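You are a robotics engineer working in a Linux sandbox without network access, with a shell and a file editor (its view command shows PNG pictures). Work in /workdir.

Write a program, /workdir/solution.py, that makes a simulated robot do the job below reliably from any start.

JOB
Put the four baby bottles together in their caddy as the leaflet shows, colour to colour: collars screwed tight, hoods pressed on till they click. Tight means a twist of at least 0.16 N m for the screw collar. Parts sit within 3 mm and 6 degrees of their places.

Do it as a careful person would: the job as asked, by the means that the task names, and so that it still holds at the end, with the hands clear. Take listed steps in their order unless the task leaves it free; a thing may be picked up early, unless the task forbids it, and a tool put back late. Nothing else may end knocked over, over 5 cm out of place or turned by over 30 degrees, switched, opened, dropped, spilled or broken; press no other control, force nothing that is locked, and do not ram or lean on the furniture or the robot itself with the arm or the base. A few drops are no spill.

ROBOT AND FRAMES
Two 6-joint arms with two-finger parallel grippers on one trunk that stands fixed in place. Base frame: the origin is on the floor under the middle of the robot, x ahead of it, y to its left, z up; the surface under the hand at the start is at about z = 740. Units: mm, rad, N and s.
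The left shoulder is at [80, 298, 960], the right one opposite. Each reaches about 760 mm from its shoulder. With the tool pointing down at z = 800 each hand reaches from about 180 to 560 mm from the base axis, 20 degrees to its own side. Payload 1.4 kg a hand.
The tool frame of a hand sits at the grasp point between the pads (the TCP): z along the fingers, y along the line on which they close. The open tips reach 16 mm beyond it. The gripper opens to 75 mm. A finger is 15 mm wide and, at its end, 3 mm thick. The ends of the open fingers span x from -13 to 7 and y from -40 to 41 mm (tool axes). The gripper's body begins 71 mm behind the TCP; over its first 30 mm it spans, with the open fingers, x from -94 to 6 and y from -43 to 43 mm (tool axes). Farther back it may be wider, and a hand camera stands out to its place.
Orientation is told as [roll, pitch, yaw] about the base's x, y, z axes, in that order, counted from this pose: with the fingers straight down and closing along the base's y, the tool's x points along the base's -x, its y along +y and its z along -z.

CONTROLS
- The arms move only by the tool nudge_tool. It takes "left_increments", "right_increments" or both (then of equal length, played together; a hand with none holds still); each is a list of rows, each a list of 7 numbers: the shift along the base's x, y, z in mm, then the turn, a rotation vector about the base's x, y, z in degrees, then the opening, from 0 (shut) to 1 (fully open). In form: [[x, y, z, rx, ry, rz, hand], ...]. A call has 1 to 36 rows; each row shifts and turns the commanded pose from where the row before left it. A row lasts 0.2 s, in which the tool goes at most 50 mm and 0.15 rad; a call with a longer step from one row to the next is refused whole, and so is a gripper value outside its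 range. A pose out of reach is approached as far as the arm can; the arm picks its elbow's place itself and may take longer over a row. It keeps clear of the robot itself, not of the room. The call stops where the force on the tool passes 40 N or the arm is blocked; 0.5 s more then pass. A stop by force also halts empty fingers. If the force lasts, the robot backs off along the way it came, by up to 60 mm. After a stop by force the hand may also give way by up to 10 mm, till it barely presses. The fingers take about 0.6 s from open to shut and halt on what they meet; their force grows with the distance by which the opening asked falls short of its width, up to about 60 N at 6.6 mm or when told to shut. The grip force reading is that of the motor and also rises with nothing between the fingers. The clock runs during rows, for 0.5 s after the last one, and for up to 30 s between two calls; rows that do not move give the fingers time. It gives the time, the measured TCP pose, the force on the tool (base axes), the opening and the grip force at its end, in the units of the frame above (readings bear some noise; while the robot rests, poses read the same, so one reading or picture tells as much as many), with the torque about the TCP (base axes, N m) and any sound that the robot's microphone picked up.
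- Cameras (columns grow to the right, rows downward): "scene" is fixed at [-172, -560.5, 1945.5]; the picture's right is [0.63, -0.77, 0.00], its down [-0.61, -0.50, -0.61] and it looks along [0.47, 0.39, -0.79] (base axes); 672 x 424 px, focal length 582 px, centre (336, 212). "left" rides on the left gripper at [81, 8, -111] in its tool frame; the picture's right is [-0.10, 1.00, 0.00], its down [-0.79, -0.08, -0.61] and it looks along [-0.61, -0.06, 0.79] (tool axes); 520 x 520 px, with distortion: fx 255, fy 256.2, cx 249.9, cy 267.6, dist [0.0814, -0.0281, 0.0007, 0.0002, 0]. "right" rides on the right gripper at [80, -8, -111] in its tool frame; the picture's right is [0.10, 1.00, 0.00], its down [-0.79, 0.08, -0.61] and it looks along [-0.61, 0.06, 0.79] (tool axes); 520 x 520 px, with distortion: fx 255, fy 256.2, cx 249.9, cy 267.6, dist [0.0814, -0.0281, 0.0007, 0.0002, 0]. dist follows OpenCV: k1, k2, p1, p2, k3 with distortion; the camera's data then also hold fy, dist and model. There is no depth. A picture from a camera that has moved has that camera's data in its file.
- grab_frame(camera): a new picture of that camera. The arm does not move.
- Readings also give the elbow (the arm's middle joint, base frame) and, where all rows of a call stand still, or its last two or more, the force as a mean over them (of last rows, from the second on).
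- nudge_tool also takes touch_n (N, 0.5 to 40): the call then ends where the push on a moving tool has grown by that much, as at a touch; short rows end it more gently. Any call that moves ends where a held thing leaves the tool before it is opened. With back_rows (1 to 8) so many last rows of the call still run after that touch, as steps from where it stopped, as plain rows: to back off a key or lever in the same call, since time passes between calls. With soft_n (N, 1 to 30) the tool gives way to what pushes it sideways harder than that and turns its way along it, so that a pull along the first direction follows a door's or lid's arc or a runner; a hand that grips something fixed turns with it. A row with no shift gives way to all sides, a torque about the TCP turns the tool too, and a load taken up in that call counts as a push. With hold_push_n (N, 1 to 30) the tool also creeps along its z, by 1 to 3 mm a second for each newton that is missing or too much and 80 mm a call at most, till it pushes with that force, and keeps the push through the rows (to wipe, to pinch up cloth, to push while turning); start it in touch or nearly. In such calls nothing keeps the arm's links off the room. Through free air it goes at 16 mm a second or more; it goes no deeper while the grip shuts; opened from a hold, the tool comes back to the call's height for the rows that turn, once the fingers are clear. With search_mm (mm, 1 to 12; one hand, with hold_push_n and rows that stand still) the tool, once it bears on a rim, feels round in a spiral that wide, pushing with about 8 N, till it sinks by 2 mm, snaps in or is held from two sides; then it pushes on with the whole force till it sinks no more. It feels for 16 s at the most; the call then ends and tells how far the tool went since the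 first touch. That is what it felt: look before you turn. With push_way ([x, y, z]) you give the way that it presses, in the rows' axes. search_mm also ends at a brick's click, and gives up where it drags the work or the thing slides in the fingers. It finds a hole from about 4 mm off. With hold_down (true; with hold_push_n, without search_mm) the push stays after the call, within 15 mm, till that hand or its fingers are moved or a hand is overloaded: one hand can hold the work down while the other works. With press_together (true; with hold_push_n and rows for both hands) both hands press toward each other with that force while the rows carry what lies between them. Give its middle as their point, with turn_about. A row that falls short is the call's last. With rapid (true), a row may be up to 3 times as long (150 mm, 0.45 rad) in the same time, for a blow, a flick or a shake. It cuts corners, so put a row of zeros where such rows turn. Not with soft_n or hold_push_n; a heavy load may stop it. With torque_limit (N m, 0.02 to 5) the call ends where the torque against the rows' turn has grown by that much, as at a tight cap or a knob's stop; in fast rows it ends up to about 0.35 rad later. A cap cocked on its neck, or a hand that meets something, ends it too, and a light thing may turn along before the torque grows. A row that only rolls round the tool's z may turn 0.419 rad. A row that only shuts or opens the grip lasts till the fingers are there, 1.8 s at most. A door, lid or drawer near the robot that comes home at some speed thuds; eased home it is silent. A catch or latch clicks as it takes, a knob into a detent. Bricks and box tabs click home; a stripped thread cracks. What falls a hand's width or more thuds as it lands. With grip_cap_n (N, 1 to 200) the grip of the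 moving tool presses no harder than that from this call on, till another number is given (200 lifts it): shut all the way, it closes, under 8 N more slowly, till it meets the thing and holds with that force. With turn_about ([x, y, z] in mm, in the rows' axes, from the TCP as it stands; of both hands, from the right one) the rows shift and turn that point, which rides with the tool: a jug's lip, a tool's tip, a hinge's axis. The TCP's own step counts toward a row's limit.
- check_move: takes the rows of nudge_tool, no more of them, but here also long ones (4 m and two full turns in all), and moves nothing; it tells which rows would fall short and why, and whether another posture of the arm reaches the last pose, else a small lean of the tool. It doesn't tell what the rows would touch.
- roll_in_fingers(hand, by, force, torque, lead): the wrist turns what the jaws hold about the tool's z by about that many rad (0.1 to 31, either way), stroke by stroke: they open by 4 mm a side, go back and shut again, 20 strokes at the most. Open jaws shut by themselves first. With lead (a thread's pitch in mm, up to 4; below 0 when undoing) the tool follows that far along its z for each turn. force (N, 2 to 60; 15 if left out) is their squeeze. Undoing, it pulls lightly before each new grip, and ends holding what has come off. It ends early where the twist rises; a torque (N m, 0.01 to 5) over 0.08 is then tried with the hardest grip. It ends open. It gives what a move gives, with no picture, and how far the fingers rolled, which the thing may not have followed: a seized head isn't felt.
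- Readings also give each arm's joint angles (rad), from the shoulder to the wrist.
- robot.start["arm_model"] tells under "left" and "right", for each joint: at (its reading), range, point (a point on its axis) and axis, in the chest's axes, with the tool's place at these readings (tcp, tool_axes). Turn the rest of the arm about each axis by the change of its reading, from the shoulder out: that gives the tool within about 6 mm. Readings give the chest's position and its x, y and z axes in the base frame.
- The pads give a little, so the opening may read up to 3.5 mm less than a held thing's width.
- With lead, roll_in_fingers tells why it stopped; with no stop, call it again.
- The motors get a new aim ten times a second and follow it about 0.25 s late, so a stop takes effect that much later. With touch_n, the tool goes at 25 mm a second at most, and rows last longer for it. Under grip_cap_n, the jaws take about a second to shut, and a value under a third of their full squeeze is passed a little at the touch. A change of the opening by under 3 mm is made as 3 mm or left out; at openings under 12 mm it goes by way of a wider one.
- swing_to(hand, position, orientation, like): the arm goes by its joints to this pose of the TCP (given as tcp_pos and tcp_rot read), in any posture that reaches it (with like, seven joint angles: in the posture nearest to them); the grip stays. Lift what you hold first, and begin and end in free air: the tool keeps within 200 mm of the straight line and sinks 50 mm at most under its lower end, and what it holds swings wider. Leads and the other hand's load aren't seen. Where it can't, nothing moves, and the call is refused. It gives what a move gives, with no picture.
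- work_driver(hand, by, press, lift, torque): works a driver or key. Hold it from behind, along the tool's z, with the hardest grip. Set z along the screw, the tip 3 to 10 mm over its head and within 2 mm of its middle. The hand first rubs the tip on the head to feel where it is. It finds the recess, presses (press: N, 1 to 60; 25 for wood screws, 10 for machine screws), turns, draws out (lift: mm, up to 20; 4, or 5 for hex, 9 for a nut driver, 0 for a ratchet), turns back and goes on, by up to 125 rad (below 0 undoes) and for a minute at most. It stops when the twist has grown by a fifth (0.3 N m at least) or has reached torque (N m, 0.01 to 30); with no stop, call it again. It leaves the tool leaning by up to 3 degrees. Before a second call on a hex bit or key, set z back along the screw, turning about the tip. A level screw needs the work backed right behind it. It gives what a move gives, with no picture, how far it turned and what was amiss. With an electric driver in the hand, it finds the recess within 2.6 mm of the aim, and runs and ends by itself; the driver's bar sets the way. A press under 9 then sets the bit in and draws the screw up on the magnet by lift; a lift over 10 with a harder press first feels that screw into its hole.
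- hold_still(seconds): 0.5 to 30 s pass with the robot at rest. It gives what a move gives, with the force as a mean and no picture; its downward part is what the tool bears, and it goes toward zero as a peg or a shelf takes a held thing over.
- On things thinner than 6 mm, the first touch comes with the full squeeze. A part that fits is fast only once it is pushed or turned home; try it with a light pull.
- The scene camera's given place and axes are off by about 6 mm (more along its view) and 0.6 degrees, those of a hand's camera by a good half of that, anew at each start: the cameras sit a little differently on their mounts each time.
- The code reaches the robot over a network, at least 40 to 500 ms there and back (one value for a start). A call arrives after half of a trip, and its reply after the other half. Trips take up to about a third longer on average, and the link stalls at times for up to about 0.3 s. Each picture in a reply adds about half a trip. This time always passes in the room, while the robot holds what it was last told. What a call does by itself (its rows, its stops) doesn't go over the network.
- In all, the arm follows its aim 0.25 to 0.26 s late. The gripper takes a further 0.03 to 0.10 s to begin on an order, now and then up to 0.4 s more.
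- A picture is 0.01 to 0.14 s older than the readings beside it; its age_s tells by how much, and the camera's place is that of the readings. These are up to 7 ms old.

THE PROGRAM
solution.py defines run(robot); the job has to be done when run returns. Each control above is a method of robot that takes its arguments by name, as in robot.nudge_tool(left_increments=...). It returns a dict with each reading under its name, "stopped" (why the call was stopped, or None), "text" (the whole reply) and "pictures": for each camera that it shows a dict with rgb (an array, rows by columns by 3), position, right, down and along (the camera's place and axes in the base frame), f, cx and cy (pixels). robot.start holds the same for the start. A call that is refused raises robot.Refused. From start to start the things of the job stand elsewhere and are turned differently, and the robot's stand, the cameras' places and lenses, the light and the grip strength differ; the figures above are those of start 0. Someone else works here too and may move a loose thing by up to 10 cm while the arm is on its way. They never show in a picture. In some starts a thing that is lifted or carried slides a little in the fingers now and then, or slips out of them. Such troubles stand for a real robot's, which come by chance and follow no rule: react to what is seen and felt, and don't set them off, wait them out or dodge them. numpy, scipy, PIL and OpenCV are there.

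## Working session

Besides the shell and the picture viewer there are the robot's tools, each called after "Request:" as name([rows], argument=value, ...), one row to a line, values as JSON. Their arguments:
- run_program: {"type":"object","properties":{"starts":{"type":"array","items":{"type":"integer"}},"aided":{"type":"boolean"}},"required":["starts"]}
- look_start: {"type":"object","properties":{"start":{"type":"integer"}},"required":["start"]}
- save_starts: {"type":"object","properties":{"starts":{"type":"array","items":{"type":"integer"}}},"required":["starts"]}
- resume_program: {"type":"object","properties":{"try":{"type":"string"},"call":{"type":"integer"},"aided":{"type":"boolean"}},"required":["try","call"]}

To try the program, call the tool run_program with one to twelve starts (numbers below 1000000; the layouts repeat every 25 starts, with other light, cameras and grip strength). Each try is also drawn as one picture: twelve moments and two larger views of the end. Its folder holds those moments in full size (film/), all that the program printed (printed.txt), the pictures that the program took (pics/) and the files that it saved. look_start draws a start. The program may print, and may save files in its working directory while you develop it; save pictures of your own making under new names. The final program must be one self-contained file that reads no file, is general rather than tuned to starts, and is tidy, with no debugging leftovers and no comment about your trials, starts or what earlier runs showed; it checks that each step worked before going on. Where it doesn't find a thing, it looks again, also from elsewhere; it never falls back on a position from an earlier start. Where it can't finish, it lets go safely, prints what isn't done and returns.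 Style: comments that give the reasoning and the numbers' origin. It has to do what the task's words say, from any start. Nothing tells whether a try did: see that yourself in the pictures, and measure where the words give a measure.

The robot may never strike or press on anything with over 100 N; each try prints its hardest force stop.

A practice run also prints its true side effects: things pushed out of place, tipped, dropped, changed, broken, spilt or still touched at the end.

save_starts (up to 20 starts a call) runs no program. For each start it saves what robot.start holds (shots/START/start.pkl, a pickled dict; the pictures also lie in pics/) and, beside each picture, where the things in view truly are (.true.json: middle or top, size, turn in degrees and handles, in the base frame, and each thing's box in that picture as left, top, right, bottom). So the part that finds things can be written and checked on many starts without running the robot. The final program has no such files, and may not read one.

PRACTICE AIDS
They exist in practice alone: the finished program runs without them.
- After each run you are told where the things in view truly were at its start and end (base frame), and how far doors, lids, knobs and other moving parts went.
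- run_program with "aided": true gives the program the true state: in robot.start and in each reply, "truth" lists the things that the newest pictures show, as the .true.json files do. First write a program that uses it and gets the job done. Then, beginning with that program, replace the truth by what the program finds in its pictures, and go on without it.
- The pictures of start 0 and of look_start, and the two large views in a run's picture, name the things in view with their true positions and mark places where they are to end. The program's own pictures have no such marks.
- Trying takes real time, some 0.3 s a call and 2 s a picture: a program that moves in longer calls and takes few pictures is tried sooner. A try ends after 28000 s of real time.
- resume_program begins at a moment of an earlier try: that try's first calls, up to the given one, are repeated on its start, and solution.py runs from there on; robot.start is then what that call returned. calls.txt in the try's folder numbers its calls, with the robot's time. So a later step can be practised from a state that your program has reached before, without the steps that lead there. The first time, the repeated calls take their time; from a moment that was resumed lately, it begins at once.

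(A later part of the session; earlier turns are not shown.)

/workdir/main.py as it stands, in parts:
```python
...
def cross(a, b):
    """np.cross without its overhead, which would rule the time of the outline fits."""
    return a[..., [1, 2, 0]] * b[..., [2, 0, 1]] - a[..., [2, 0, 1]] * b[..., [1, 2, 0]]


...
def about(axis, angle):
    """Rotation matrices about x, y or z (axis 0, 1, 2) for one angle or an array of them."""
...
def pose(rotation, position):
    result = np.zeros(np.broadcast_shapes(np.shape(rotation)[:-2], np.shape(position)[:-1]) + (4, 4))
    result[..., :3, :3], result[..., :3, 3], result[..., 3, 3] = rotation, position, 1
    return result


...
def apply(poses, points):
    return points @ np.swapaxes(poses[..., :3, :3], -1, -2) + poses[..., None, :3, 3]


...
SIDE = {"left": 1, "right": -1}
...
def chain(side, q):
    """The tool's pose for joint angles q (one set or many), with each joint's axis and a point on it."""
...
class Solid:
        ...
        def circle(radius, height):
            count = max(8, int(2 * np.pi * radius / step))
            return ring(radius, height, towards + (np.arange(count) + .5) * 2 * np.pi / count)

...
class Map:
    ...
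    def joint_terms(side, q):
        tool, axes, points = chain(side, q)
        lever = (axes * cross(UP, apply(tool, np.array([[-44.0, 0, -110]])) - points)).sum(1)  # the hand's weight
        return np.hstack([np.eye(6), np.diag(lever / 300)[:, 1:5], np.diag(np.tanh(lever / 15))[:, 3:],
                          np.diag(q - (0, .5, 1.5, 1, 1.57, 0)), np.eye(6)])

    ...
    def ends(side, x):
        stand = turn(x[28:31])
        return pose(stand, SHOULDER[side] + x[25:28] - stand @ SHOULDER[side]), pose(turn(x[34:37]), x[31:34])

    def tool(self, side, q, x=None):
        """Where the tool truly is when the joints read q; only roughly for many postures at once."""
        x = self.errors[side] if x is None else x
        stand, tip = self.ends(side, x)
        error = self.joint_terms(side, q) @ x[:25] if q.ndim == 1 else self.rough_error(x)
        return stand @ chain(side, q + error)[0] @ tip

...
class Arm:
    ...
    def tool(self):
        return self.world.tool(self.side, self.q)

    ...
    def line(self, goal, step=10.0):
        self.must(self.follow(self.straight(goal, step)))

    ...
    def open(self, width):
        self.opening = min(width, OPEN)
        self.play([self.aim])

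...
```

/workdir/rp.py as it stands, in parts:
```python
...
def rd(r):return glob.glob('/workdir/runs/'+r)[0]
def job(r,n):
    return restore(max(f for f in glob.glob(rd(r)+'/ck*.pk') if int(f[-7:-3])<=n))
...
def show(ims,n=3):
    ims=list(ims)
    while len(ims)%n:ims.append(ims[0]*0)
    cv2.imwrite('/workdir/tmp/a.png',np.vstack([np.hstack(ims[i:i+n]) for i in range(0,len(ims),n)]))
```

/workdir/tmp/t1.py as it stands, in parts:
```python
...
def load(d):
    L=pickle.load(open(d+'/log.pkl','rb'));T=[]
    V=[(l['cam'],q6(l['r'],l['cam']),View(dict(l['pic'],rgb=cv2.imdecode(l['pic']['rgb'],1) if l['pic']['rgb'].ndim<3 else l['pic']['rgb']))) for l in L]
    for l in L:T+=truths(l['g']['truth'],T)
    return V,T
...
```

View /workdir/tmp/a.png

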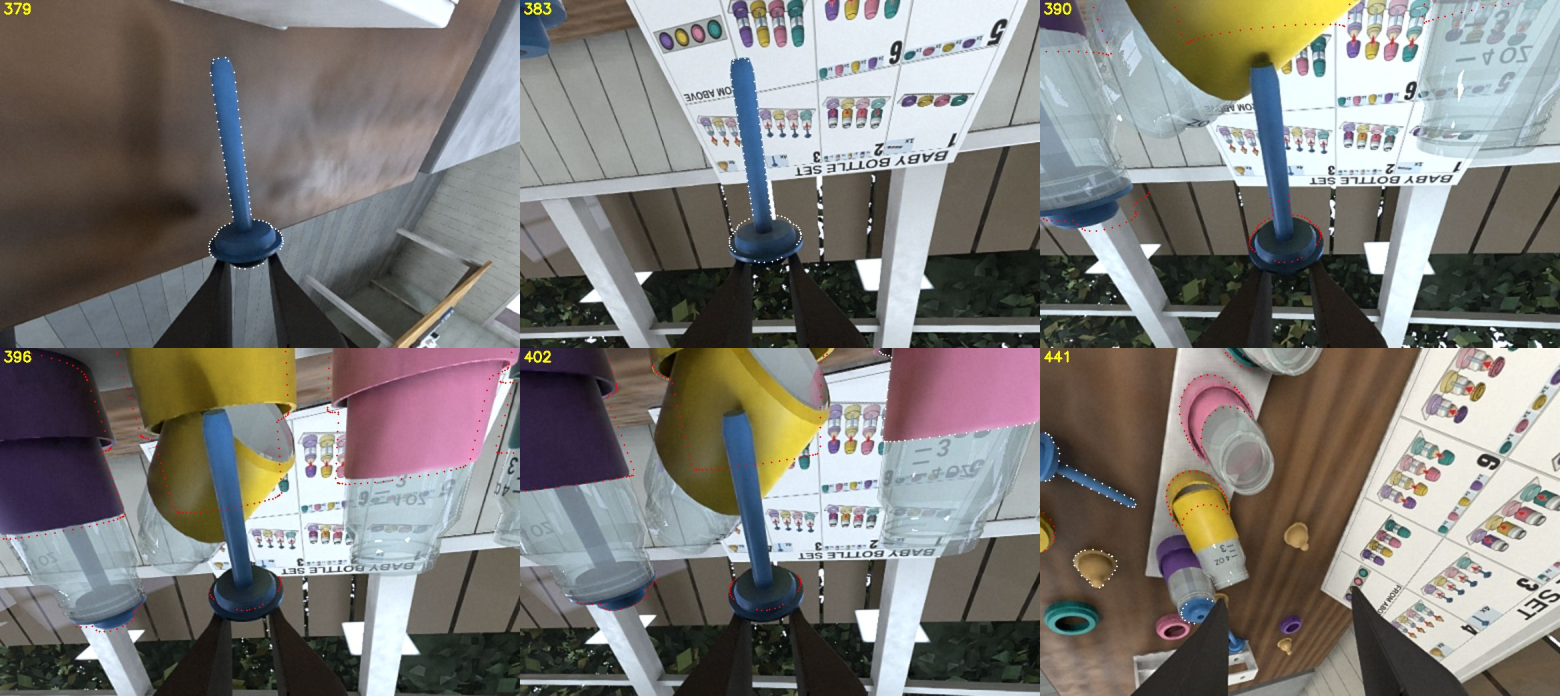

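```bash
cd /workdir && W=210 ./lg 044_start4 170 391 "" | grep -vE " line " | tail -100 | head -75
```

```text
 217 492 look r n2 load ok in [10.6 -0.2 15.2] a-78.1 w23.4 at [497.3 36.1 859.8] T [2.4 0.8 -1.5] tilt 2 | -yellow bottle [496.2 34.4 748.5] t0 s2 T [4.8 2.6 -0.5] tilt 0
 219 495 look r n4 load ok in [10.6 0.2 14.8] a-77.8 w23.4 at [495. 34.6 859.5] T [2.3 0.8 -0.2] tilt 1 | +yellow bottle [496.7 34.5 747.9] t0 s3 T [4.3 2.5 0.1] tilt 0
 223 506 settle 4 off [0.1 0.5 -1.3]
 228 513 look r n4 | +yellow bottle [496.7 34.2 747.9] t0 s4 T [3.3 2.8 0.1] tilt 0 | +blue vent [497.7 35.9 847.5] t1 s2 T [2.3 0.1 0.8] tilt 0
 228 513 == fit vent real 272 wait 234
 228 513 seated True [1. 1.7 99.6] blue vent [497.7 35.9 847.5] t1 s2
 228 513 == fit vent real 272 wait 234
 228 513 take grip -42 lean -72.0 cost 0.2 0.1 RELAY [389.6 -490.4 760.]
 228 513 approach right blue vent [563. -404.1 759.2] t78 s4 q [-35. 123. 77. 92. 144. 76.]
 230 526 look r n2 | +blue vent [563. -404.1 759.1] t78 s5 T [3.3 2.3 0.6] tilt 78
 233 532 look r n1 | +blue vent [563.1 -404.1 759.1] t78 s6 T [3.2 2.3 0.7] tilt 78
 235 536 look r n2 | +blue vent [563.1 -404.1 759.2] t78 s7 T [3.2 2.3 0.5] tilt 78
 237 542 shut 8.4 18.3
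 239 544 look r n1 load ok in [32.6 -0.1 -0.1] a71.3 w8.4 at [560.8 -402.6 778.] T [3.2 2.4 0.2] tilt 77 | Xblue vent [563.1 -404.1 759.2] t78 s7 T [0.8 3.9 19.] tilt 77
 239 544 put q [-41. 79. 160. 78. 143. -112.]
 241 550 look r n3 load ok in [32.6 0. 0.1] a71.5 w8.4 at [389.4 -488.7 783.3] T [4.1 0.6 1.4] tilt 78
 249 566 look r n4 | +blue vent [391.9 -493.4 758.5] t78 s2 T [4.5 1.3 1.2] tilt 78
 249 566 == fit vent real 303 wait 256
 249 566 take grip 2.7 lean 36.0 cost 0.5 0.3 seat [479.8 -44.2 847.7]
 249 566 approach right blue vent [391.9 -493.4 758.5] t78 s2 q [-97. 91. 174. 65. 82. 133.]
 251 575 look r n3 | +blue vent [392. -493. 757.7] t79 s3 T [4.4 0.8 2.] tilt 78
 253 579 look r n2 | +blue vent [392. -493. 758.] t78 s4 T [4.5 0.9 1.7] tilt 78
 255 583 look r n2 | +blue vent [392. -493.2 758.2] t78 s5 T [4.5 1.1 1.5] tilt 78
 257 588 shut 23.4 12.1
 259 590 look r n1 load ok in [8.7 -0.1 20.5] a-35.9 w23.4 at [393.1 -492.1 777.8] T [4.6 -0.1 1.9] tilt 78 | Xblue vent [392. -493.2 758.2] t78 s5 T [5.7 1. 21.5] tilt 78
 259 590 put q [51. 53. 168. 31. 145. -5.]
 261 598 look r n5 load ok in [8.1 0. 21.6] a-36.4 w23.4 at [478.6 -42.6 946.] T [3.9 2. 1.3] tilt 1 | -purple bottle [479.7 -44.2 747.7] t0 s10 T [4.3 2.2 0.3] tilt 0
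 264 606 look r n5 load ok in [8.5 0. 20.8] a-35.4 w23.4 at [479.2 -43.3 861.4] T [5.2 2.7 0.9] tilt 1 | +purple bottle [479.7 -44.2 747.7] t0 s11 T [4.3 2.2 0.3] tilt 0
 269 620 settle 5 off [-0.5 1.5 0.6]
 270 620 look r n6 load ok in [8.5 0. 20.9] a-35.4 w23.4 at [479.7 -44. 858.2] T [4.3 2. 1.1] tilt 0 | +purple bottle [479.8 -44.2 747.7] t0 s12 T [4.2 2.2 0.3] tilt 0
 275 628 look r n6 | +purple bottle [479.9 -44.2 747.7] t0 s13 T [4.1 2.2 0.3] tilt 0 | +blue vent [480.5 -44.2 847.4] t1 s2 T [4.5 3.2 0.9] tilt 0
 275 628 == fit vent real 335 wait 285
 275 628 seated True [0.6 0. 99.7] blue vent [480.5 -44.2 847.4] t1 s2
 275 628 == fit vent real 335 wait 285
 275 628 take grip -42 lean 90.0 cost 1.7 0.0 RELAY [335.4 85.4 760.]
 275 628 approach right blue vent [649.6 -251.7 760.] t78 s22 q [12. 122. 82. 74. 169. -60.]
 277 637 look r n3 | +blue vent [649.7 -251.8 760.] t78 s23 T [5.3 2.5 -0.3] tilt 78
 279 641 look r n3 | +blue vent [649.7 -251.7 760.] t78 s24 T [5.3 2.5 -0.2] tilt 78
 281 645 look r n0 | -blue vent [649.7 -251.7 760.] t78 s24 T [5.3 2.5 -0.2] tilt 78
 283 651 shut 8.0 33.3
 285 652 look r n0 load UNSEEN in [-34.7 -0. 11.6] a-90.1 w8.0 at [648. -251.7 777.6] T [5.7 3.6 3.1] tilt 78 | Xblue vent [649.7 -251.7 760.] t78 s24 T [4. 3.7 20.8] tilt 78
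 285 652 put q [92. 83. 152. 58. 150. 19.]
 287 659 look r n2 load ok in [-36.3 0.4 11.] a-91.2 w8.0 at [334.7 87. 786.2] T [3.4 3.5 1.5] tilt 78
 295 674 look r n6 | +blue vent [337. 82.5 758.1] t79 s2 T [0.8 3.4 1.7] tilt 78
 295 674 == fit vent real 363 wait 308
 296 682 take grip 2.7 lean 42.0 cost 0.4 0.4 seat [527.5 195.2 848.1]
 296 682 approach left blue vent [337. 82.5 758.1] t79 s2 q [27. 95. 159. 91. 99. 82.]
 298 686 look l n6 | +blue vent [336.1 81.5 759.6] t79 s3 T [1.6 4.4 0.1] tilt 78
 300 690 look l n5 | +blue vent [336.1 81.5 759.6] t79 s4 T [1.6 4.4 0.1] tilt 78
 305 707 settle 5 off [16.5 -7.5 7.4]
 306 707 look l n4 | +blue vent [336.1 81.5 759.5] t79 s5 T [1.6 4.3 0.2] tilt 78
 310 722 !! stopped in row 13 (left hand): the arm was blocked (forearm on something outside); the commanded pose is now the measured one []
 310 722 TROUBLE the left arm stopped: stopped in row 13 (left hand): the arm was blocked (forearm on something outside); the commanded pose is now the measured one
 311 725 == fit vent real 393 wait 336
 311 725 take grip 2.7 lean 42.0 cost 0.4 0.4 seat [527.6 195.3 848.1]
 311 725 approach left blue vent [336.1 81.5 759.5] t79 s5 q [28. 95. 161. 91. 99. 83.]
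 314 728 look l n5 | +blue vent [336.1 81.5 759.5] t79 s6 T [1.7 4.4 0.2] tilt 78
 316 732 look l n5 | +blue vent [336.1 81.5 759.5] t79 s7 T [1.7 4.4 0.2] tilt 78
 321 749 settle 5 off [13.9 -4.7 11.3]
 322 749 look l n5 | +blue vent [336.1 81.5 759.5] t79 s8 T [1.7 4.4 0.2] tilt 78
 326 762 !! stopped in row 7 (left hand): the arm was blocked (forearm on something outside); the commanded pose is now the measured one []
 326 762 TROUBLE the left arm stopped: stopped in row 7 (left hand): the arm was blocked (forearm on something outside); the commanded pose is now the measured one
 327 765 == fit vent real 420 wait 361
 327 765 take grip 2.7 lean 42.0 cost 0.4 0.4 seat [527.6 195.3 848.1]
 327 765 approach left blue vent [336.1 81.5 759.5] t79 s8 q [28. 95. 161. 90. 98. 83.]
 330 768 look l n5 | +blue vent [336.1 81.5 759.5] t79 s9 T [1.7 4.4 0.2] tilt 78
 332 771 look l n5 | +blue vent [336.1 81.5 759.5] t79 s10 T [1.7 4.4 0.2] tilt 78
 337 788 settle 5 off [15.8 -8.2 7.4]
 338 788 look l n4 | +blue vent [336.1 81.5 759.5] t79 s11 T [1.7 4.4 0.2] tilt 78
 342 803 !! stopped in row 12 (left hand): the arm was blocked (forearm on something outside); the commanded pose is now the measured one []
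 342 803 TROUBLE the left arm stopped: stopped in row 12 (left hand): the arm was blocked (forearm on something outside); the commanded pose is now the measured one
 343 805 == fit vent real 446 wait 387
 343 805 take grip 2.7 lean 42.0 cost 0.4 0.4 seat [527.6 195.3 848.1]
 343 805 approach left blue vent [336.1 81.5 759.5] t79 s11 q [28. 95. 162. 90. 99. 83.]
 346 809 look l n5 | +blue vent [336.1 81.5 759.5] t79 s12 T [1.7 4.4 0.2] tilt 78
```

```bash
cd /workdir && cat > tmp/h3.py <<'EOF'
from rp import *
r='044_start4';j=job(r,300)
A={a[0]:a for a in map(eval,open(rd(r)+'/a.txt'))}
for c in j.cups.values(): print(c.colour,c.position)
for n in (299,301,302,305,310,317,321,326,337):
    if n not in A: continue
    q=np.array(A[n][4]);x=j.world.errors['left']
    qq=q+j.world.joint_terms('left',q)@x[:25]
    t,ax,p=chain('left',qq);st=j.world.ends('left',x)[0];p=apply(st,p)
    print(n,'tcp',j.world.tool('left',q)[:3,3].round(),'elbow',p[2].round(),'J4',p[3].round(),'wrist',p[4].round(),'axis4',ax[3],'axis5',ax[4])
EOF
./py tmp/h3.py; ls runs/044_start4/film
```

```text
teal [527.46 195.19 748.09]
pink [509.99 116.09 747.6 ]
yellow [496.46  34.52 747.64]
purple [479.73 -44.01 747.72]
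299 tcp [360. 100. 801.] elbow [ 282.  241. 1125.] J4 [482. 189. 979.] wrist [457. 195. 910.] axis4 [0.25 0.97 0.  ] axis5 [ 0.9  -0.24 -0.36]
301 tcp [372.  86. 783.] elbow [ 282.  235. 1123.] J4 [475. 179. 970.] wrist [458. 184. 898.] axis4 [0.28 0.96 0.  ] axis5 [ 0.93 -0.27 -0.25]
302 tcp [371.  84. 781.] elbow [ 283.  233. 1122.] J4 [475. 177. 968.] wrist [458. 182. 896.] axis4 [0.28 0.96 0.  ] axis5 [ 0.93 -0.27 -0.25]
305 tcp [367.  85. 778.] elbow [ 284.  233. 1120.] J4 [474. 177. 964.] wrist [456. 183. 892.] axis4 [0.28 0.96 0.  ] axis5 [ 0.92 -0.27 -0.27]
310 tcp [375.  81. 775.] elbow [ 281.  232. 1123.] J4 [470. 175. 966.] wrist [457. 180. 894.] axis4 [0.29 0.96 0.  ] axis5 [ 0.94 -0.28 -0.21]
317 tcp [366.  87. 785.] elbow [ 282.  235. 1123.] J4 [475. 180. 969.] wrist [456. 185. 898.] axis4 [0.28 0.96 0.  ] axis5 [ 0.92 -0.27 -0.28]
321 tcp [364.  88. 781.] elbow [ 283.  234. 1121.] J4 [474. 180. 965.] wrist [454. 186. 894.] axis4 [0.28 0.96 0.  ] axis5 [ 0.92 -0.27 -0.29]
326 tcp [371.  82. 782.] elbow [ 281.  233. 1123.] J4 [473. 176. 969.] wrist [457. 181. 897.] axis4 [0.29 0.96 0.  ] axis5 [ 0.93 -0.28 -0.24]
337 tcp [366.  84. 777.] elbow [ 283.  232. 1120.] J4 [472. 176. 963.] wrist [455. 182. 891.] axis4 [0.29 0.96 0.  ] axis5 [ 0.92 -0.28 -0.27]
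00_0s.png
01_39s.png
02_69s.png
03_117s.png
04_167s.png
05_214s.png
06_299s.png
07_373s.png
08_526s.png
09_722s.png
10_803s.png
11_926s.png
```

View /workdir/runs/044_start4/film.png

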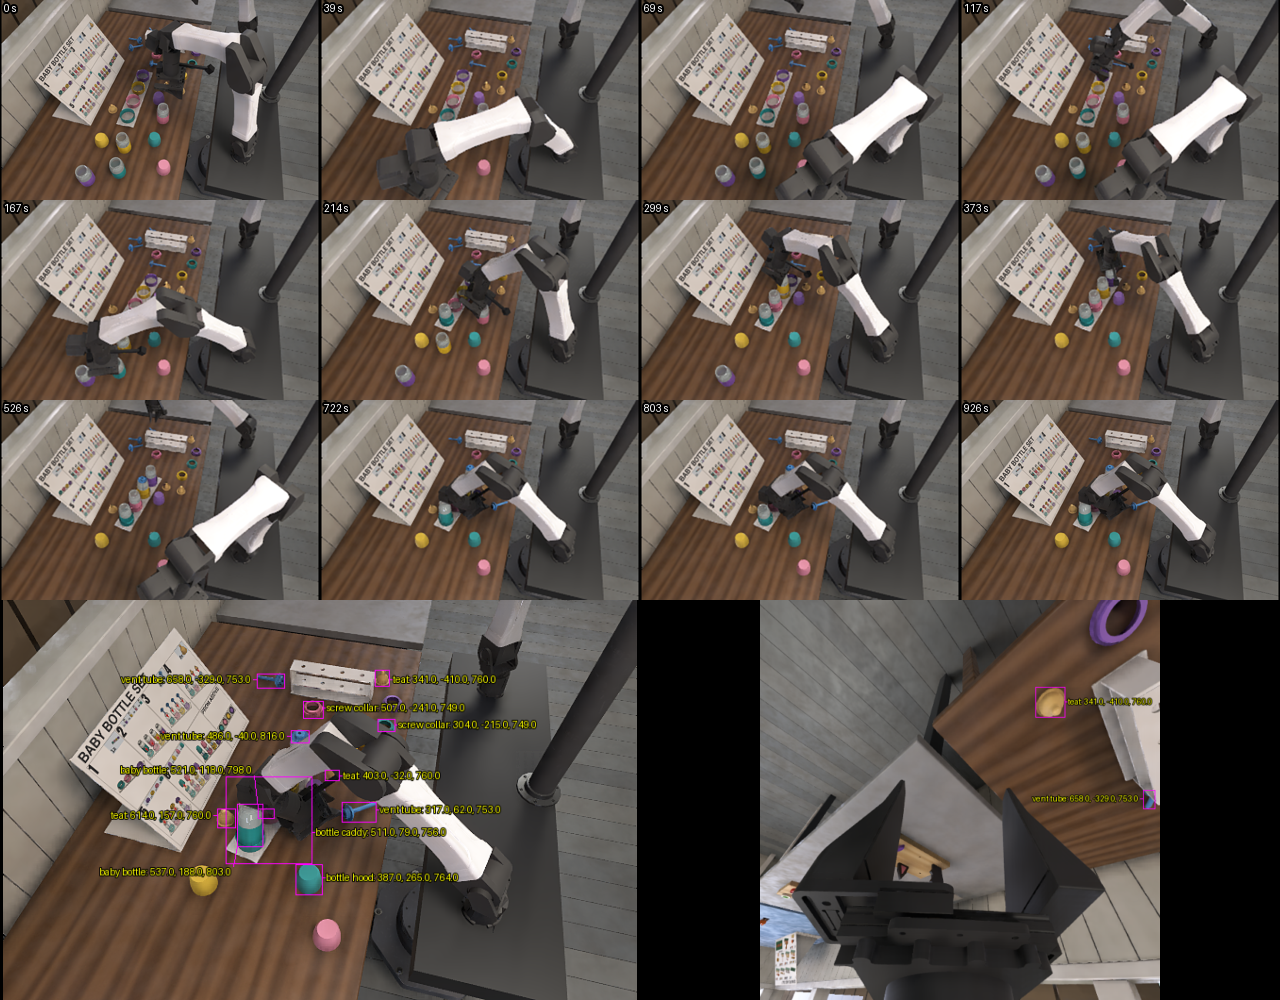

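```bash
cd /workdir && cat > tmp/h4.py <<'EOF'
from rp import *
import pickle
def frames(side,q):
    t,ax,p=chain(side,q);sg=SIDE[side]
    x5=sg*ax[4];y4=ax[3];z4=np.cross(x5,y4)
    F4=pose(np.c_[x5,y4,z4],p[4])     # link 4, origin at wrist centre, J4 at +74 z
    d=q[1]+q[2]-np.pi/2
    R=about(2,-sg*q[0])@about(1,d)
    F3=pose(R,p[3])
    return F3,F4,t,p
def box(lo,hi):
    c=np.array([(x,y,z) for x in (lo[0],hi[0]) for y in (lo[1],hi[1]) for z in (lo[2],hi[2])],float)
    return [(c[i],c[j]) for i in range(8) for j in range(i) if bin(i^j).count('1')==1]
def draw(im,cam,side,q,f=4,half=70):
    R=np.c_[cam['right'],cam['down'],cam['along']];o=np.array(cam['position'])
    def pr(P):
        c=(P-o)@R;return c[...,:2]/c[...,2:]*cam['f']+(cam['cx'],cam['cy'])
    F3,F4,t,p=frames(side,q);c=pr((p[3]+p[4])/2)
    A=np.array([[f,0,f*(half-c[0])],[0,f,f*(half-c[1])]],np.float32)
    out=cv2.warpAffine(np.clip((im/255.)**.6*255,0,255).astype(np.uint8),A,(2*half*f,2*half*f),flags=cv2.INTER_CUBIC)
    def px(P):return tuple(np.rint(A@np.r_[pr(P),1]).astype(int))
    for F,b,col in [(F4,box((5,-32,-32),(72,32,32)),(0,255,255)),(F4,box((-30,-35,44),(30,35,104)),(255,255,0)),(F3,box((-245,-30,-30),(0,30,30)),(0,255,0))]:
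        for a,e in b: cv2.line(out,px(apply(F,a[None])[0]),px(apply(F,e[None])[0]),col,1)
    for P in (p[2],p[3],p[4],t[:3,3]): cv2.circle(out,px(P),3,(0,0,255),-1)
    return out
ims=[]
r='044_start4';j=job(r,300);d=rd(r)
cam=json.load(open(glob.glob('/workdir/shots/4/pics/*scene.json')[0]))
A={a[0]:a for a in map(eval,open(d+'/a.txt'))}
T={int(l.split()[0]):float(l.split()[1]) for l in open(d+'/calls.txt')}
for f in sorted(glob.glob(d+'/film/*s.png')):
    t=float(f.split('_')[-1][:-5]);n=min(A,key=lambda n:abs(T[n]-t))
    if abs(T[n]-t)<1 and A[n][1]=='left':
        q=np.array(A[n][4]);x=j.world.errors['left'];qq=q+j.world.joint_terms('left',q)@x[:25]
        im=cv2.imread(f);print(f,n,im.shape);ims.append(draw(im,cam,'left',qq))
show(ims[:6])
EOF
./py tmp/h4.py
```

```text
/workdir/runs/044_start4/film/01_39s.png 18 (400, 640, 3)
/workdir/runs/044_start4/film/04_167s.png 71 (400, 640, 3)
/workdir/runs/044_start4/film/05_214s.png 93 (400, 640, 3)
/workdir/runs/044_start4/film/06_299s.png 133 (400, 640, 3)
/workdir/runs/044_start4/film/07_373s.png 166 (400, 640, 3)
/workdir/runs/044_start4/film/09_722s.png 310 (400, 640, 3)
/workdir/runs/044_start4/film/10_803s.png 342 (400, 640, 3)
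/workdir/runs/044_start4/film/11_926s.png 391 (400, 640, 3)
```

View /workdir/tmp/a.png

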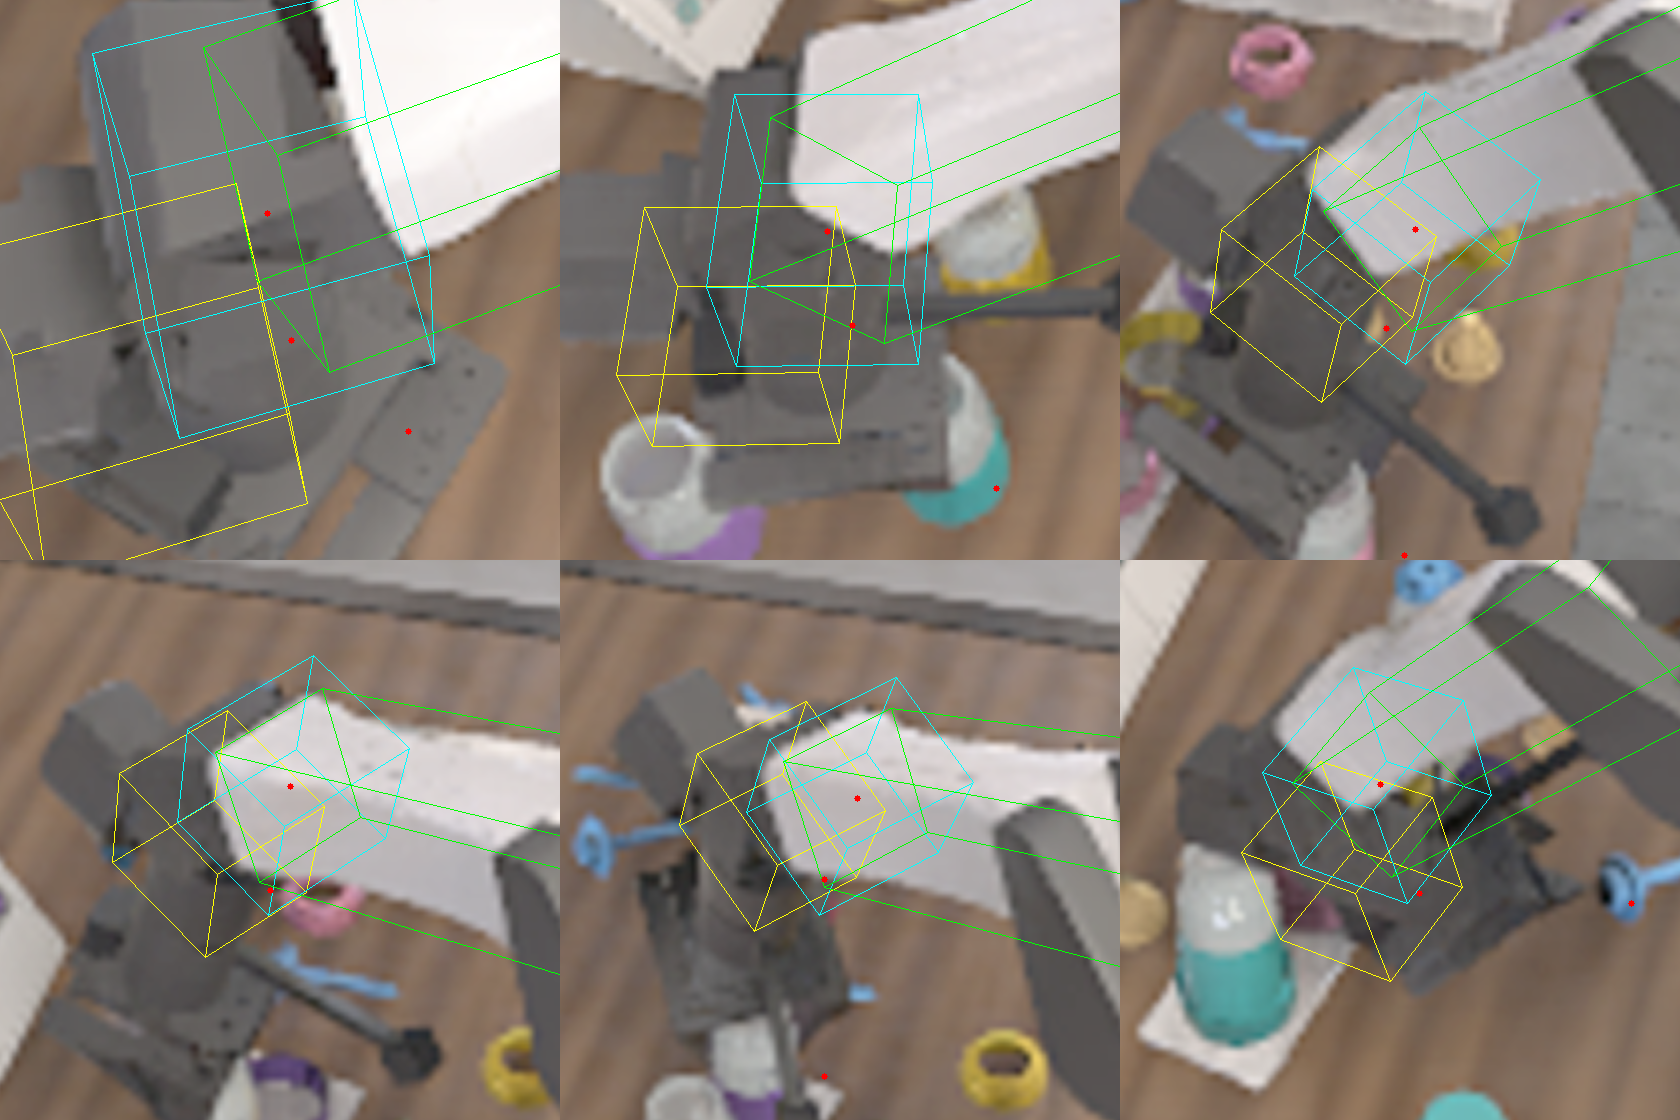

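```bash
cd /workdir && sed -i "s|^A={a\[0\]:a for a in map(eval,open(d+'/a.txt'))}|cam.update(f=cam['f']*400/424,cx=320,cy=200)\n&|; s/show(ims\[:6\])/show(ims[:6])/; s/f=4,half=70/f=3,half=85/" tmp/h4.py && ./py tmp/h4.py >/dev/null
```

```text
(no output)
```

View /workdir/tmp/a.png

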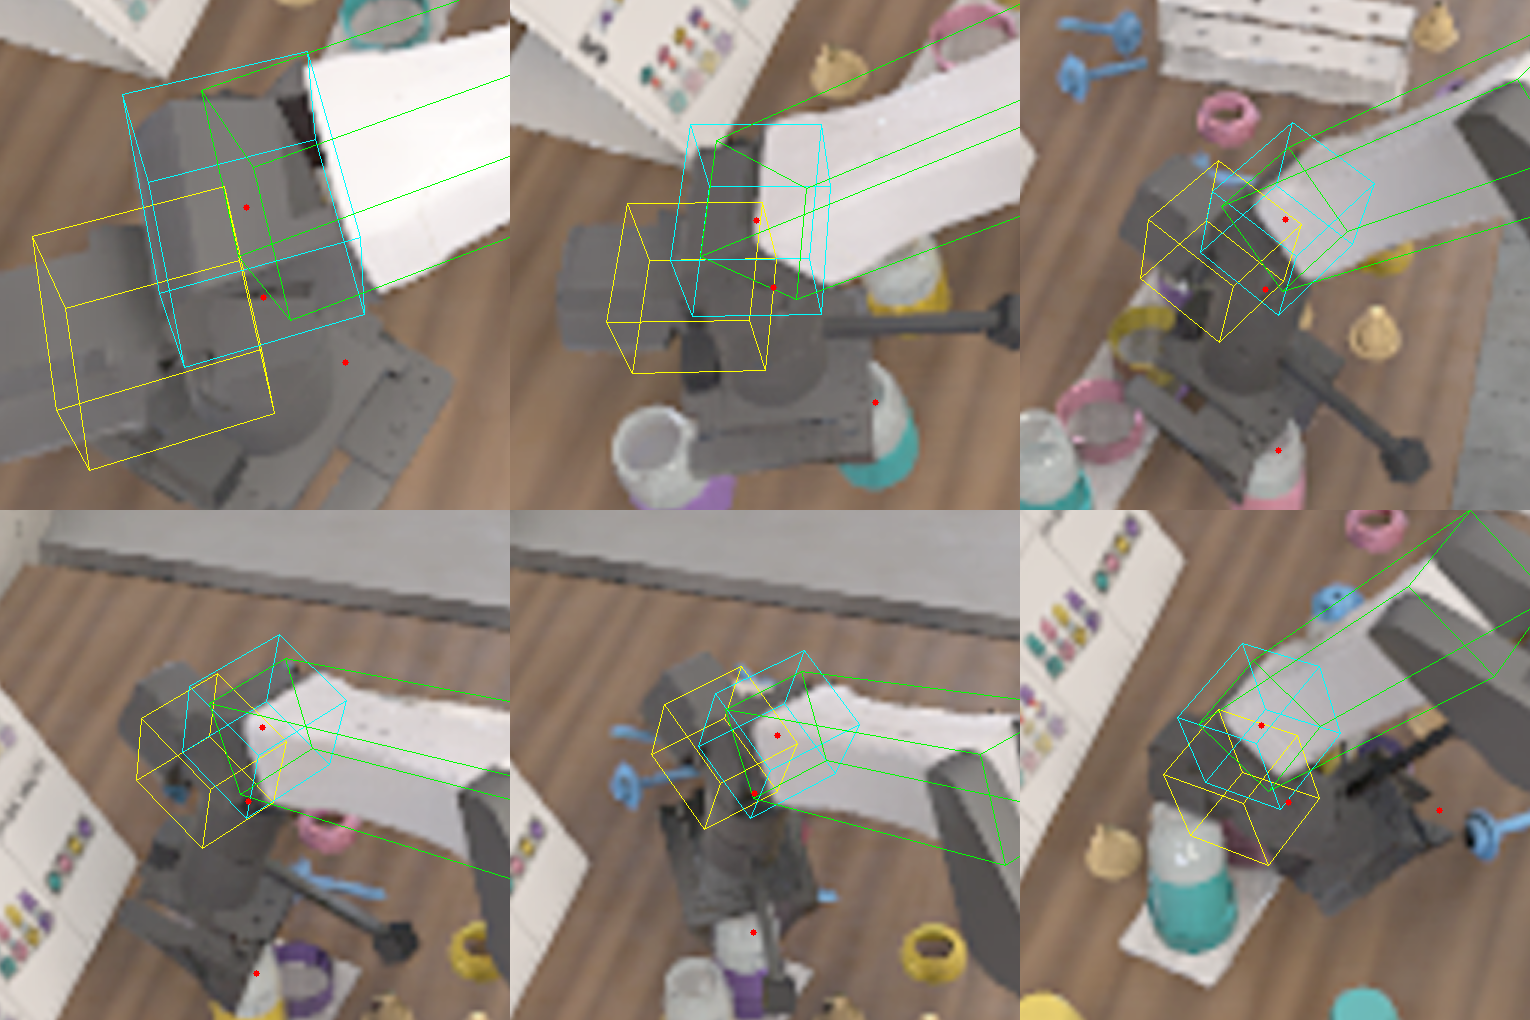

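```bash
cd /workdir && W=210 ./lg 044_start3 985 1097 "" | tail -62
```

```text
1057 2246 look r n3 load UNSEEN in [10.6 -0. 23.4] a-29.1 w53.7 at [516.7 -57.6 859.3] T [-0.4 3.4 1.7] tilt 2 | +yellow bottle [515. -56.7 747.9] t0 s114 T [0. 2.7 0.1] tilt 0
1060 2253 settle 3 off [0. 0.6 1.]
1061 2253 look r n4 load UNSEEN in [10.6 -0. 23.4] a-29.1 w53.7 at [514.5 -56. 859.4] T [-0.1 3.8 1.6] tilt 2 | +yellow bottle [515. -56.7 747.9] t0 s115 T [0. 2.7 0.1] tilt 0
1062 2256 line [0.3 -0.2 -1.8] w 53.7
1066 2260 look r n3 | +yellow bottle [515. -56.7 747.9] t0 s116 T [-0. 2.7 0.1] tilt 0 | +yellow hood [515.2 -56.3 849.] t1 s2 T [-0.2 3.3 1.] tilt 0
1066 2260 == fit hood real 1503 wait 1390
1066 2260 seated False [-4.2 2.9 102.3] teal hood [502.7 111. 850.2] t21 s5a
1066 2260 seated False [2.3 0.6 113.6] pink hood [514. 26.2 861.4] t112 s2a
1066 2260 seated True [0.2 0.4 101.1] yellow hood [515.2 -56.3 849.] t1 s2
1066 2260 approach right yellow hood [515.2 -56.3 849.] t1 s2 q [47. 73. 106. 91. 139. -36.]
1068 2264 look r n4 | +yellow hood [514.8 -56.9 849.1] t2 s3 T [0.2 3.9 0.9] tilt 0
1070 2268 look r n3 | +yellow hood [514.7 -57. 848.9] t2 s4 T [0.3 4. 1.1] tilt 0
1072 2271 look r n3 | +yellow hood [514.6 -57. 848.8] t2 s5 T [0.4 4. 1.2] tilt 0
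1076 2281 !! None ['heard: snap']
1076 2281 press 24.363210656568736 12 F [-2.7, -1.5, 22.0] M [0.04, -0.01, 0.05] tcp [506.7 -62. 903.8] w 0.0
1077 2283 press 16.242140437712493 3 F [6.8, 3.1, 4.2] M [-0.1, 0.04, -0.06] tcp [513. -61.2 912.9] w 0.0
1079 2285 look r n4 | +yellow hood [514.5 -57.7 847.5] t2 s6 T [0.5 3.7 1.5] tilt 0
1081 2288 == fit hood real 1525 wait 1410
1081 2288 seated False [-4.2 2.8 102.4] teal hood [502.8 111. 850.3] t21 s7a
1081 2288 search
1083 2292 look r n2
1085 2296 look r n2
1087 2301 look r n3
1089 2305 look r n3
1091 2309 look r n4
1093 2313 look r n4
1095 2318 look r n4
1097 2322 look r n4
1097 2322 == fit hood real 1546 wait 1423
1097 2322 seated False [-4.2 2.5 102.5] teal hood [502.8 110.7 850.4] t21 s13a
1097 2322 seated False [-0.1 7.6 113.5] pink hood [511.6 33.2 861.3] t128 s2a
1097 2322 TROUBLE there is no way to bring the teal hood
1097 2322 == fit hood real 1548 wait 1423
1097 2322 seated False [-4.2 2.5 102.5] teal hood [502.8 110.7 850.4] t21 s13a
1097 2322 seated False [-0.1 7.6 113.5] pink hood [511.6 33.2 861.3] t128 s2a
1097 2322 TROUBLE there is no way to bring the teal hood
1097 2322 == fit hood real 1549 wait 1423
1097 2322 seated False [-4.2 2.5 102.5] teal hood [502.8 110.7 850.4] t21 s13a
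1097 2322 seated False [-0.1 7.6 113.5] pink hood [511.6 33.2 861.3] t128 s2a
1097 2322 TROUBLE there is no way to bring the teal hood
1097 2322 == fit hood real 1551 wait 1423
1097 2322 seated False [-4.2 2.5 102.5] teal hood [502.8 110.7 850.4] t21 s13a
1097 2322 seated False [-0.1 7.6 113.5] pink hood [511.6 33.2 861.3] t128 s2a
1097 2322 TROUBLE there is no way to bring the teal hood
1097 2322 == fit hood real 1552 wait 1423
1097 2322 seated False [-4.2 2.5 102.5] teal hood [502.8 110.7 850.4] t21 s13a
1097 2322 seated False [-0.1 7.6 113.5] pink hood [511.6 33.2 861.3] t128 s2a
1097 2322 TROUBLE there is no way to bring the teal hood
1097 2322 == fit hood real 1554 wait 1423
1097 2322 seated False [-4.2 2.5 102.5] teal hood [502.8 110.7 850.4] t21 s13a
1097 2322 seated False [-0.1 7.6 113.5] pink hood [511.6 33.2 861.3] t128 s2a
1097 2322 TROUBLE there is no way to bring the teal hood
1097 2322 == fit hood real 1555 wait 1423
1097 2322 seated False [-4.2 2.5 102.5] teal hood [502.8 110.7 850.4] t21 s13a
1097 2322 seated False [-0.1 7.6 113.5] pink hood [511.6 33.2 861.3] t128 s2a
1097 2322 TROUBLE there is no way to bring the teal hood
1097 2322 == fit hood real 1557 wait 1423
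1097 2322 seated False [-4.2 2.5 102.5] teal hood [502.8 110.7 850.4] t21 s13a
1097 2322 seated False [-0.1 7.6 113.5] pink hood [511.6 33.2 861.3] t128 s2a
1097 2322 TROUBLE there is no way to bring the teal hood
1097 2322 TROUBLE too many tries went wrong
1097 2322 END
```

```bash
cd /workdir && W=210 ./lg 044_start3 880 1050 "" | awk '/fit hood/{p=1} p' | grep -vE "look . n[0-9]+ \| \+[a-z]+ [a-z]+ [^|]*$|look . n[0-9]+$" | sed -n '14,62p'
```

```text
 969 2060 == fit hood real 1370 wait 1269
 969 2060 seated False [5. 2.9 112.5] teal hood [511.7 110.9 860.4] t110 s2a
 970 2068 take grip 5 lean 24.0 cost 0.1 0.1 seat [519.5 -137.7 849.9]
 970 2068 approach right purple hood [392.7 172.6 739.7] t0 s78 q [97. 118. 83. 65. 153. -2.]
 978 2087 shut 51.6 9.7
 979 2089 line [-0.3 -0.4 -82.4] w 51.6
 980 2089 look r n3 load ok in [7.6 0.1 24.6] a-22.6 w51.6 at [392.9 172.3 758.] T [41.1 94.7 -18.] tilt 0 | Xpurple hood [392.7 172.6 739.7] t0 s81 T [41.3 94.4 0.3] tilt 0
 980 2089 put q [34. 62. 144. 62. 155. 1.]
 982 2094 look r n3 load ok in [8.1 0.1 26.2] a-24.8 w51.6 at [519.7 -138.5 903.6] | +purple bottle [519.5 -137.7 747.9] t0 s93 T [-0.5 2.7 0.1] tilt 0
 985 2100 look r n4 load UNSEEN in [8.1 0.1 26.2] a-24.8 w54.0 at [520.6 -139.6 860.5] | +purple bottle [519.5 -137.7 747.9] t0 s94 T [-0.5 2.7 0.1] tilt 0
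 987 2103 look r n4 load UNSEEN in [8.1 0.1 26.2] a-24.8 w54.0 at [519.7 -137.7 858.7] | +purple bottle [519.5 -137.7 747.9] t0 s95 T [-0.5 2.7 0.1] tilt 0
 988 2106 line [0.9 0.2 -0.8] w 54.0
 992 2110 look r n4 | +purple bottle [519.8 -137.7 747.9] t0 s96 T [-0.8 2.7 0.1] tilt 0 | +purple hood [518.1 -138.1 849.] t0 s2 
 992 2110 == fit hood real 1409 wait 1304
 992 2110 seated True [-1.7 -0.4 101.1] purple hood [518.1 -138.1 849.] t0 s2
 992 2110 approach right purple hood [518.1 -138.1 849.] t0 s2 q [31. 61. 126. 87. 133. -52.]
1002 2131 !! None ['heard: snap']
1002 2131 press 26.00274795728132 12 F [3.8, 0.7, 26.1] M [-0.02, 0.05, -0.02] tcp [509.2 -144.6 902.7] w 0.8
1003 2132 press 17.335165304854215 3 F [8.7, 1.2, 3.3] M [-0.02, 0.06, 0.05] tcp [515.5 -142.5 912.3] w 0.8
1007 2137 == fit hood real 1425 wait 1319
1007 2137 search
1015 2152 == fit hood real 1434 wait 1325
1015 2152 seated False [-4.4 1.4 103.3] teal hood [502.4 109.5 851.2] t22 s2a
1016 2161 take grip 5 lean 24.0 cost 0.1 0.1 seat [511.6 25.5 849.7]
1016 2161 approach left pink hood [434.1 264.4 739.8] t0 s89 q [10. 52. 214. 8. 160. 8.]
1024 2177 shut 51.6 10.1
1025 2178 line [1.1 -0.8 -81.4] w 51.6
1026 2178 look l n1 load ok in [5.1 0.1 29.8] a-26.9 w51.6 at [440.1 263.7 754.] T [-5.1 2.3 6.] tilt 0 | Xpink hood [434.1 264.5 739.8] t0 s92 T [0.9 1.5 20.2] tilt 0
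1026 2178 put q [54. 84. 108. 81. 157. 1.]
1028 2183 look l n3 load ok in [6.4 -0.3 33.3] a-32.3 w51.6 at [510.1 23.9 900.8] T [-7.2 5.5 10.3] tilt 3 | +pink bottle [511.6 25.5 747.7] t0 s109 T [-0.6 2.5 0.3] tilt 0
1031 2190 look l n4 load UNSEEN in [6.4 -0.3 33.3] a-32.3 w54.3 at [510.9 25.2 858.2] T [-12.2 6. 10.1] tilt 9 | +pink bottle [511.6 25.5 747.8] t0 s110 T [-0.6 2.5 0.2] tilt 0
1032 2192 line [-0.4 0.1 -0.5] w 54.3
1036 2196 look l n5 | +pink bottle [511.6 25.5 747.8] t0 s111 T [-0.6 2.5 0.2] tilt 0 | Xpink hood [510.1 25.8 849.8] t0 s1 T [-18. 6. 1.] tilt 22
1036 2196 == fit hood real 1460 wait 1350
1036 2196 seated False [-4.5 1.4 103.3] teal hood [502.4 109.5 851.2] t22 s2a
1036 2196 search
1038 2200 == fit hood real 1463 wait 1352
1038 2200 seated False [-4.2 2.9 102.1] teal hood [502.7 111. 850.] t21 s3a
1038 2200 seated False [2.3 0.7 113.5] pink hood [514. 26.2 861.3] t112 s2a
1039 2205 take grip 5 lean 30.0 cost 0.2 0.2 seat [514.9 -56.8 849.9]
1039 2205 approach right yellow hood [310.6 234. 739.7] t0 s45 q [115. 112. 98. 45. 154. 3.]
1049 2230 settle 4 off [-0.9 0.3 -0.3]
1050 2232 shut 51.6 10.4
```

```bash
cd /workdir && cat > tmp/h2.py <<'EOF'
from rp import *
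r=sys.argv[1]
ims=[cv2.resize(cv2.imread(f'{rd(r)}/v{int(n):04d}.jpg')[170:490,230:550],(400,400),interpolation=cv2.INTER_CUBIC) for n in sys.argv[2:]]
for im,n in zip(ims,sys.argv[2:]): cv2.putText(im,n,(5,20),0,.7,(0,255,255),2)
show(ims,4)
EOF
cp tmp/h2.py crop.py; ./py crop.py 044_start3 980 985 1022 1026 1028 1031 1036 1061
```

```text
(no output)
```

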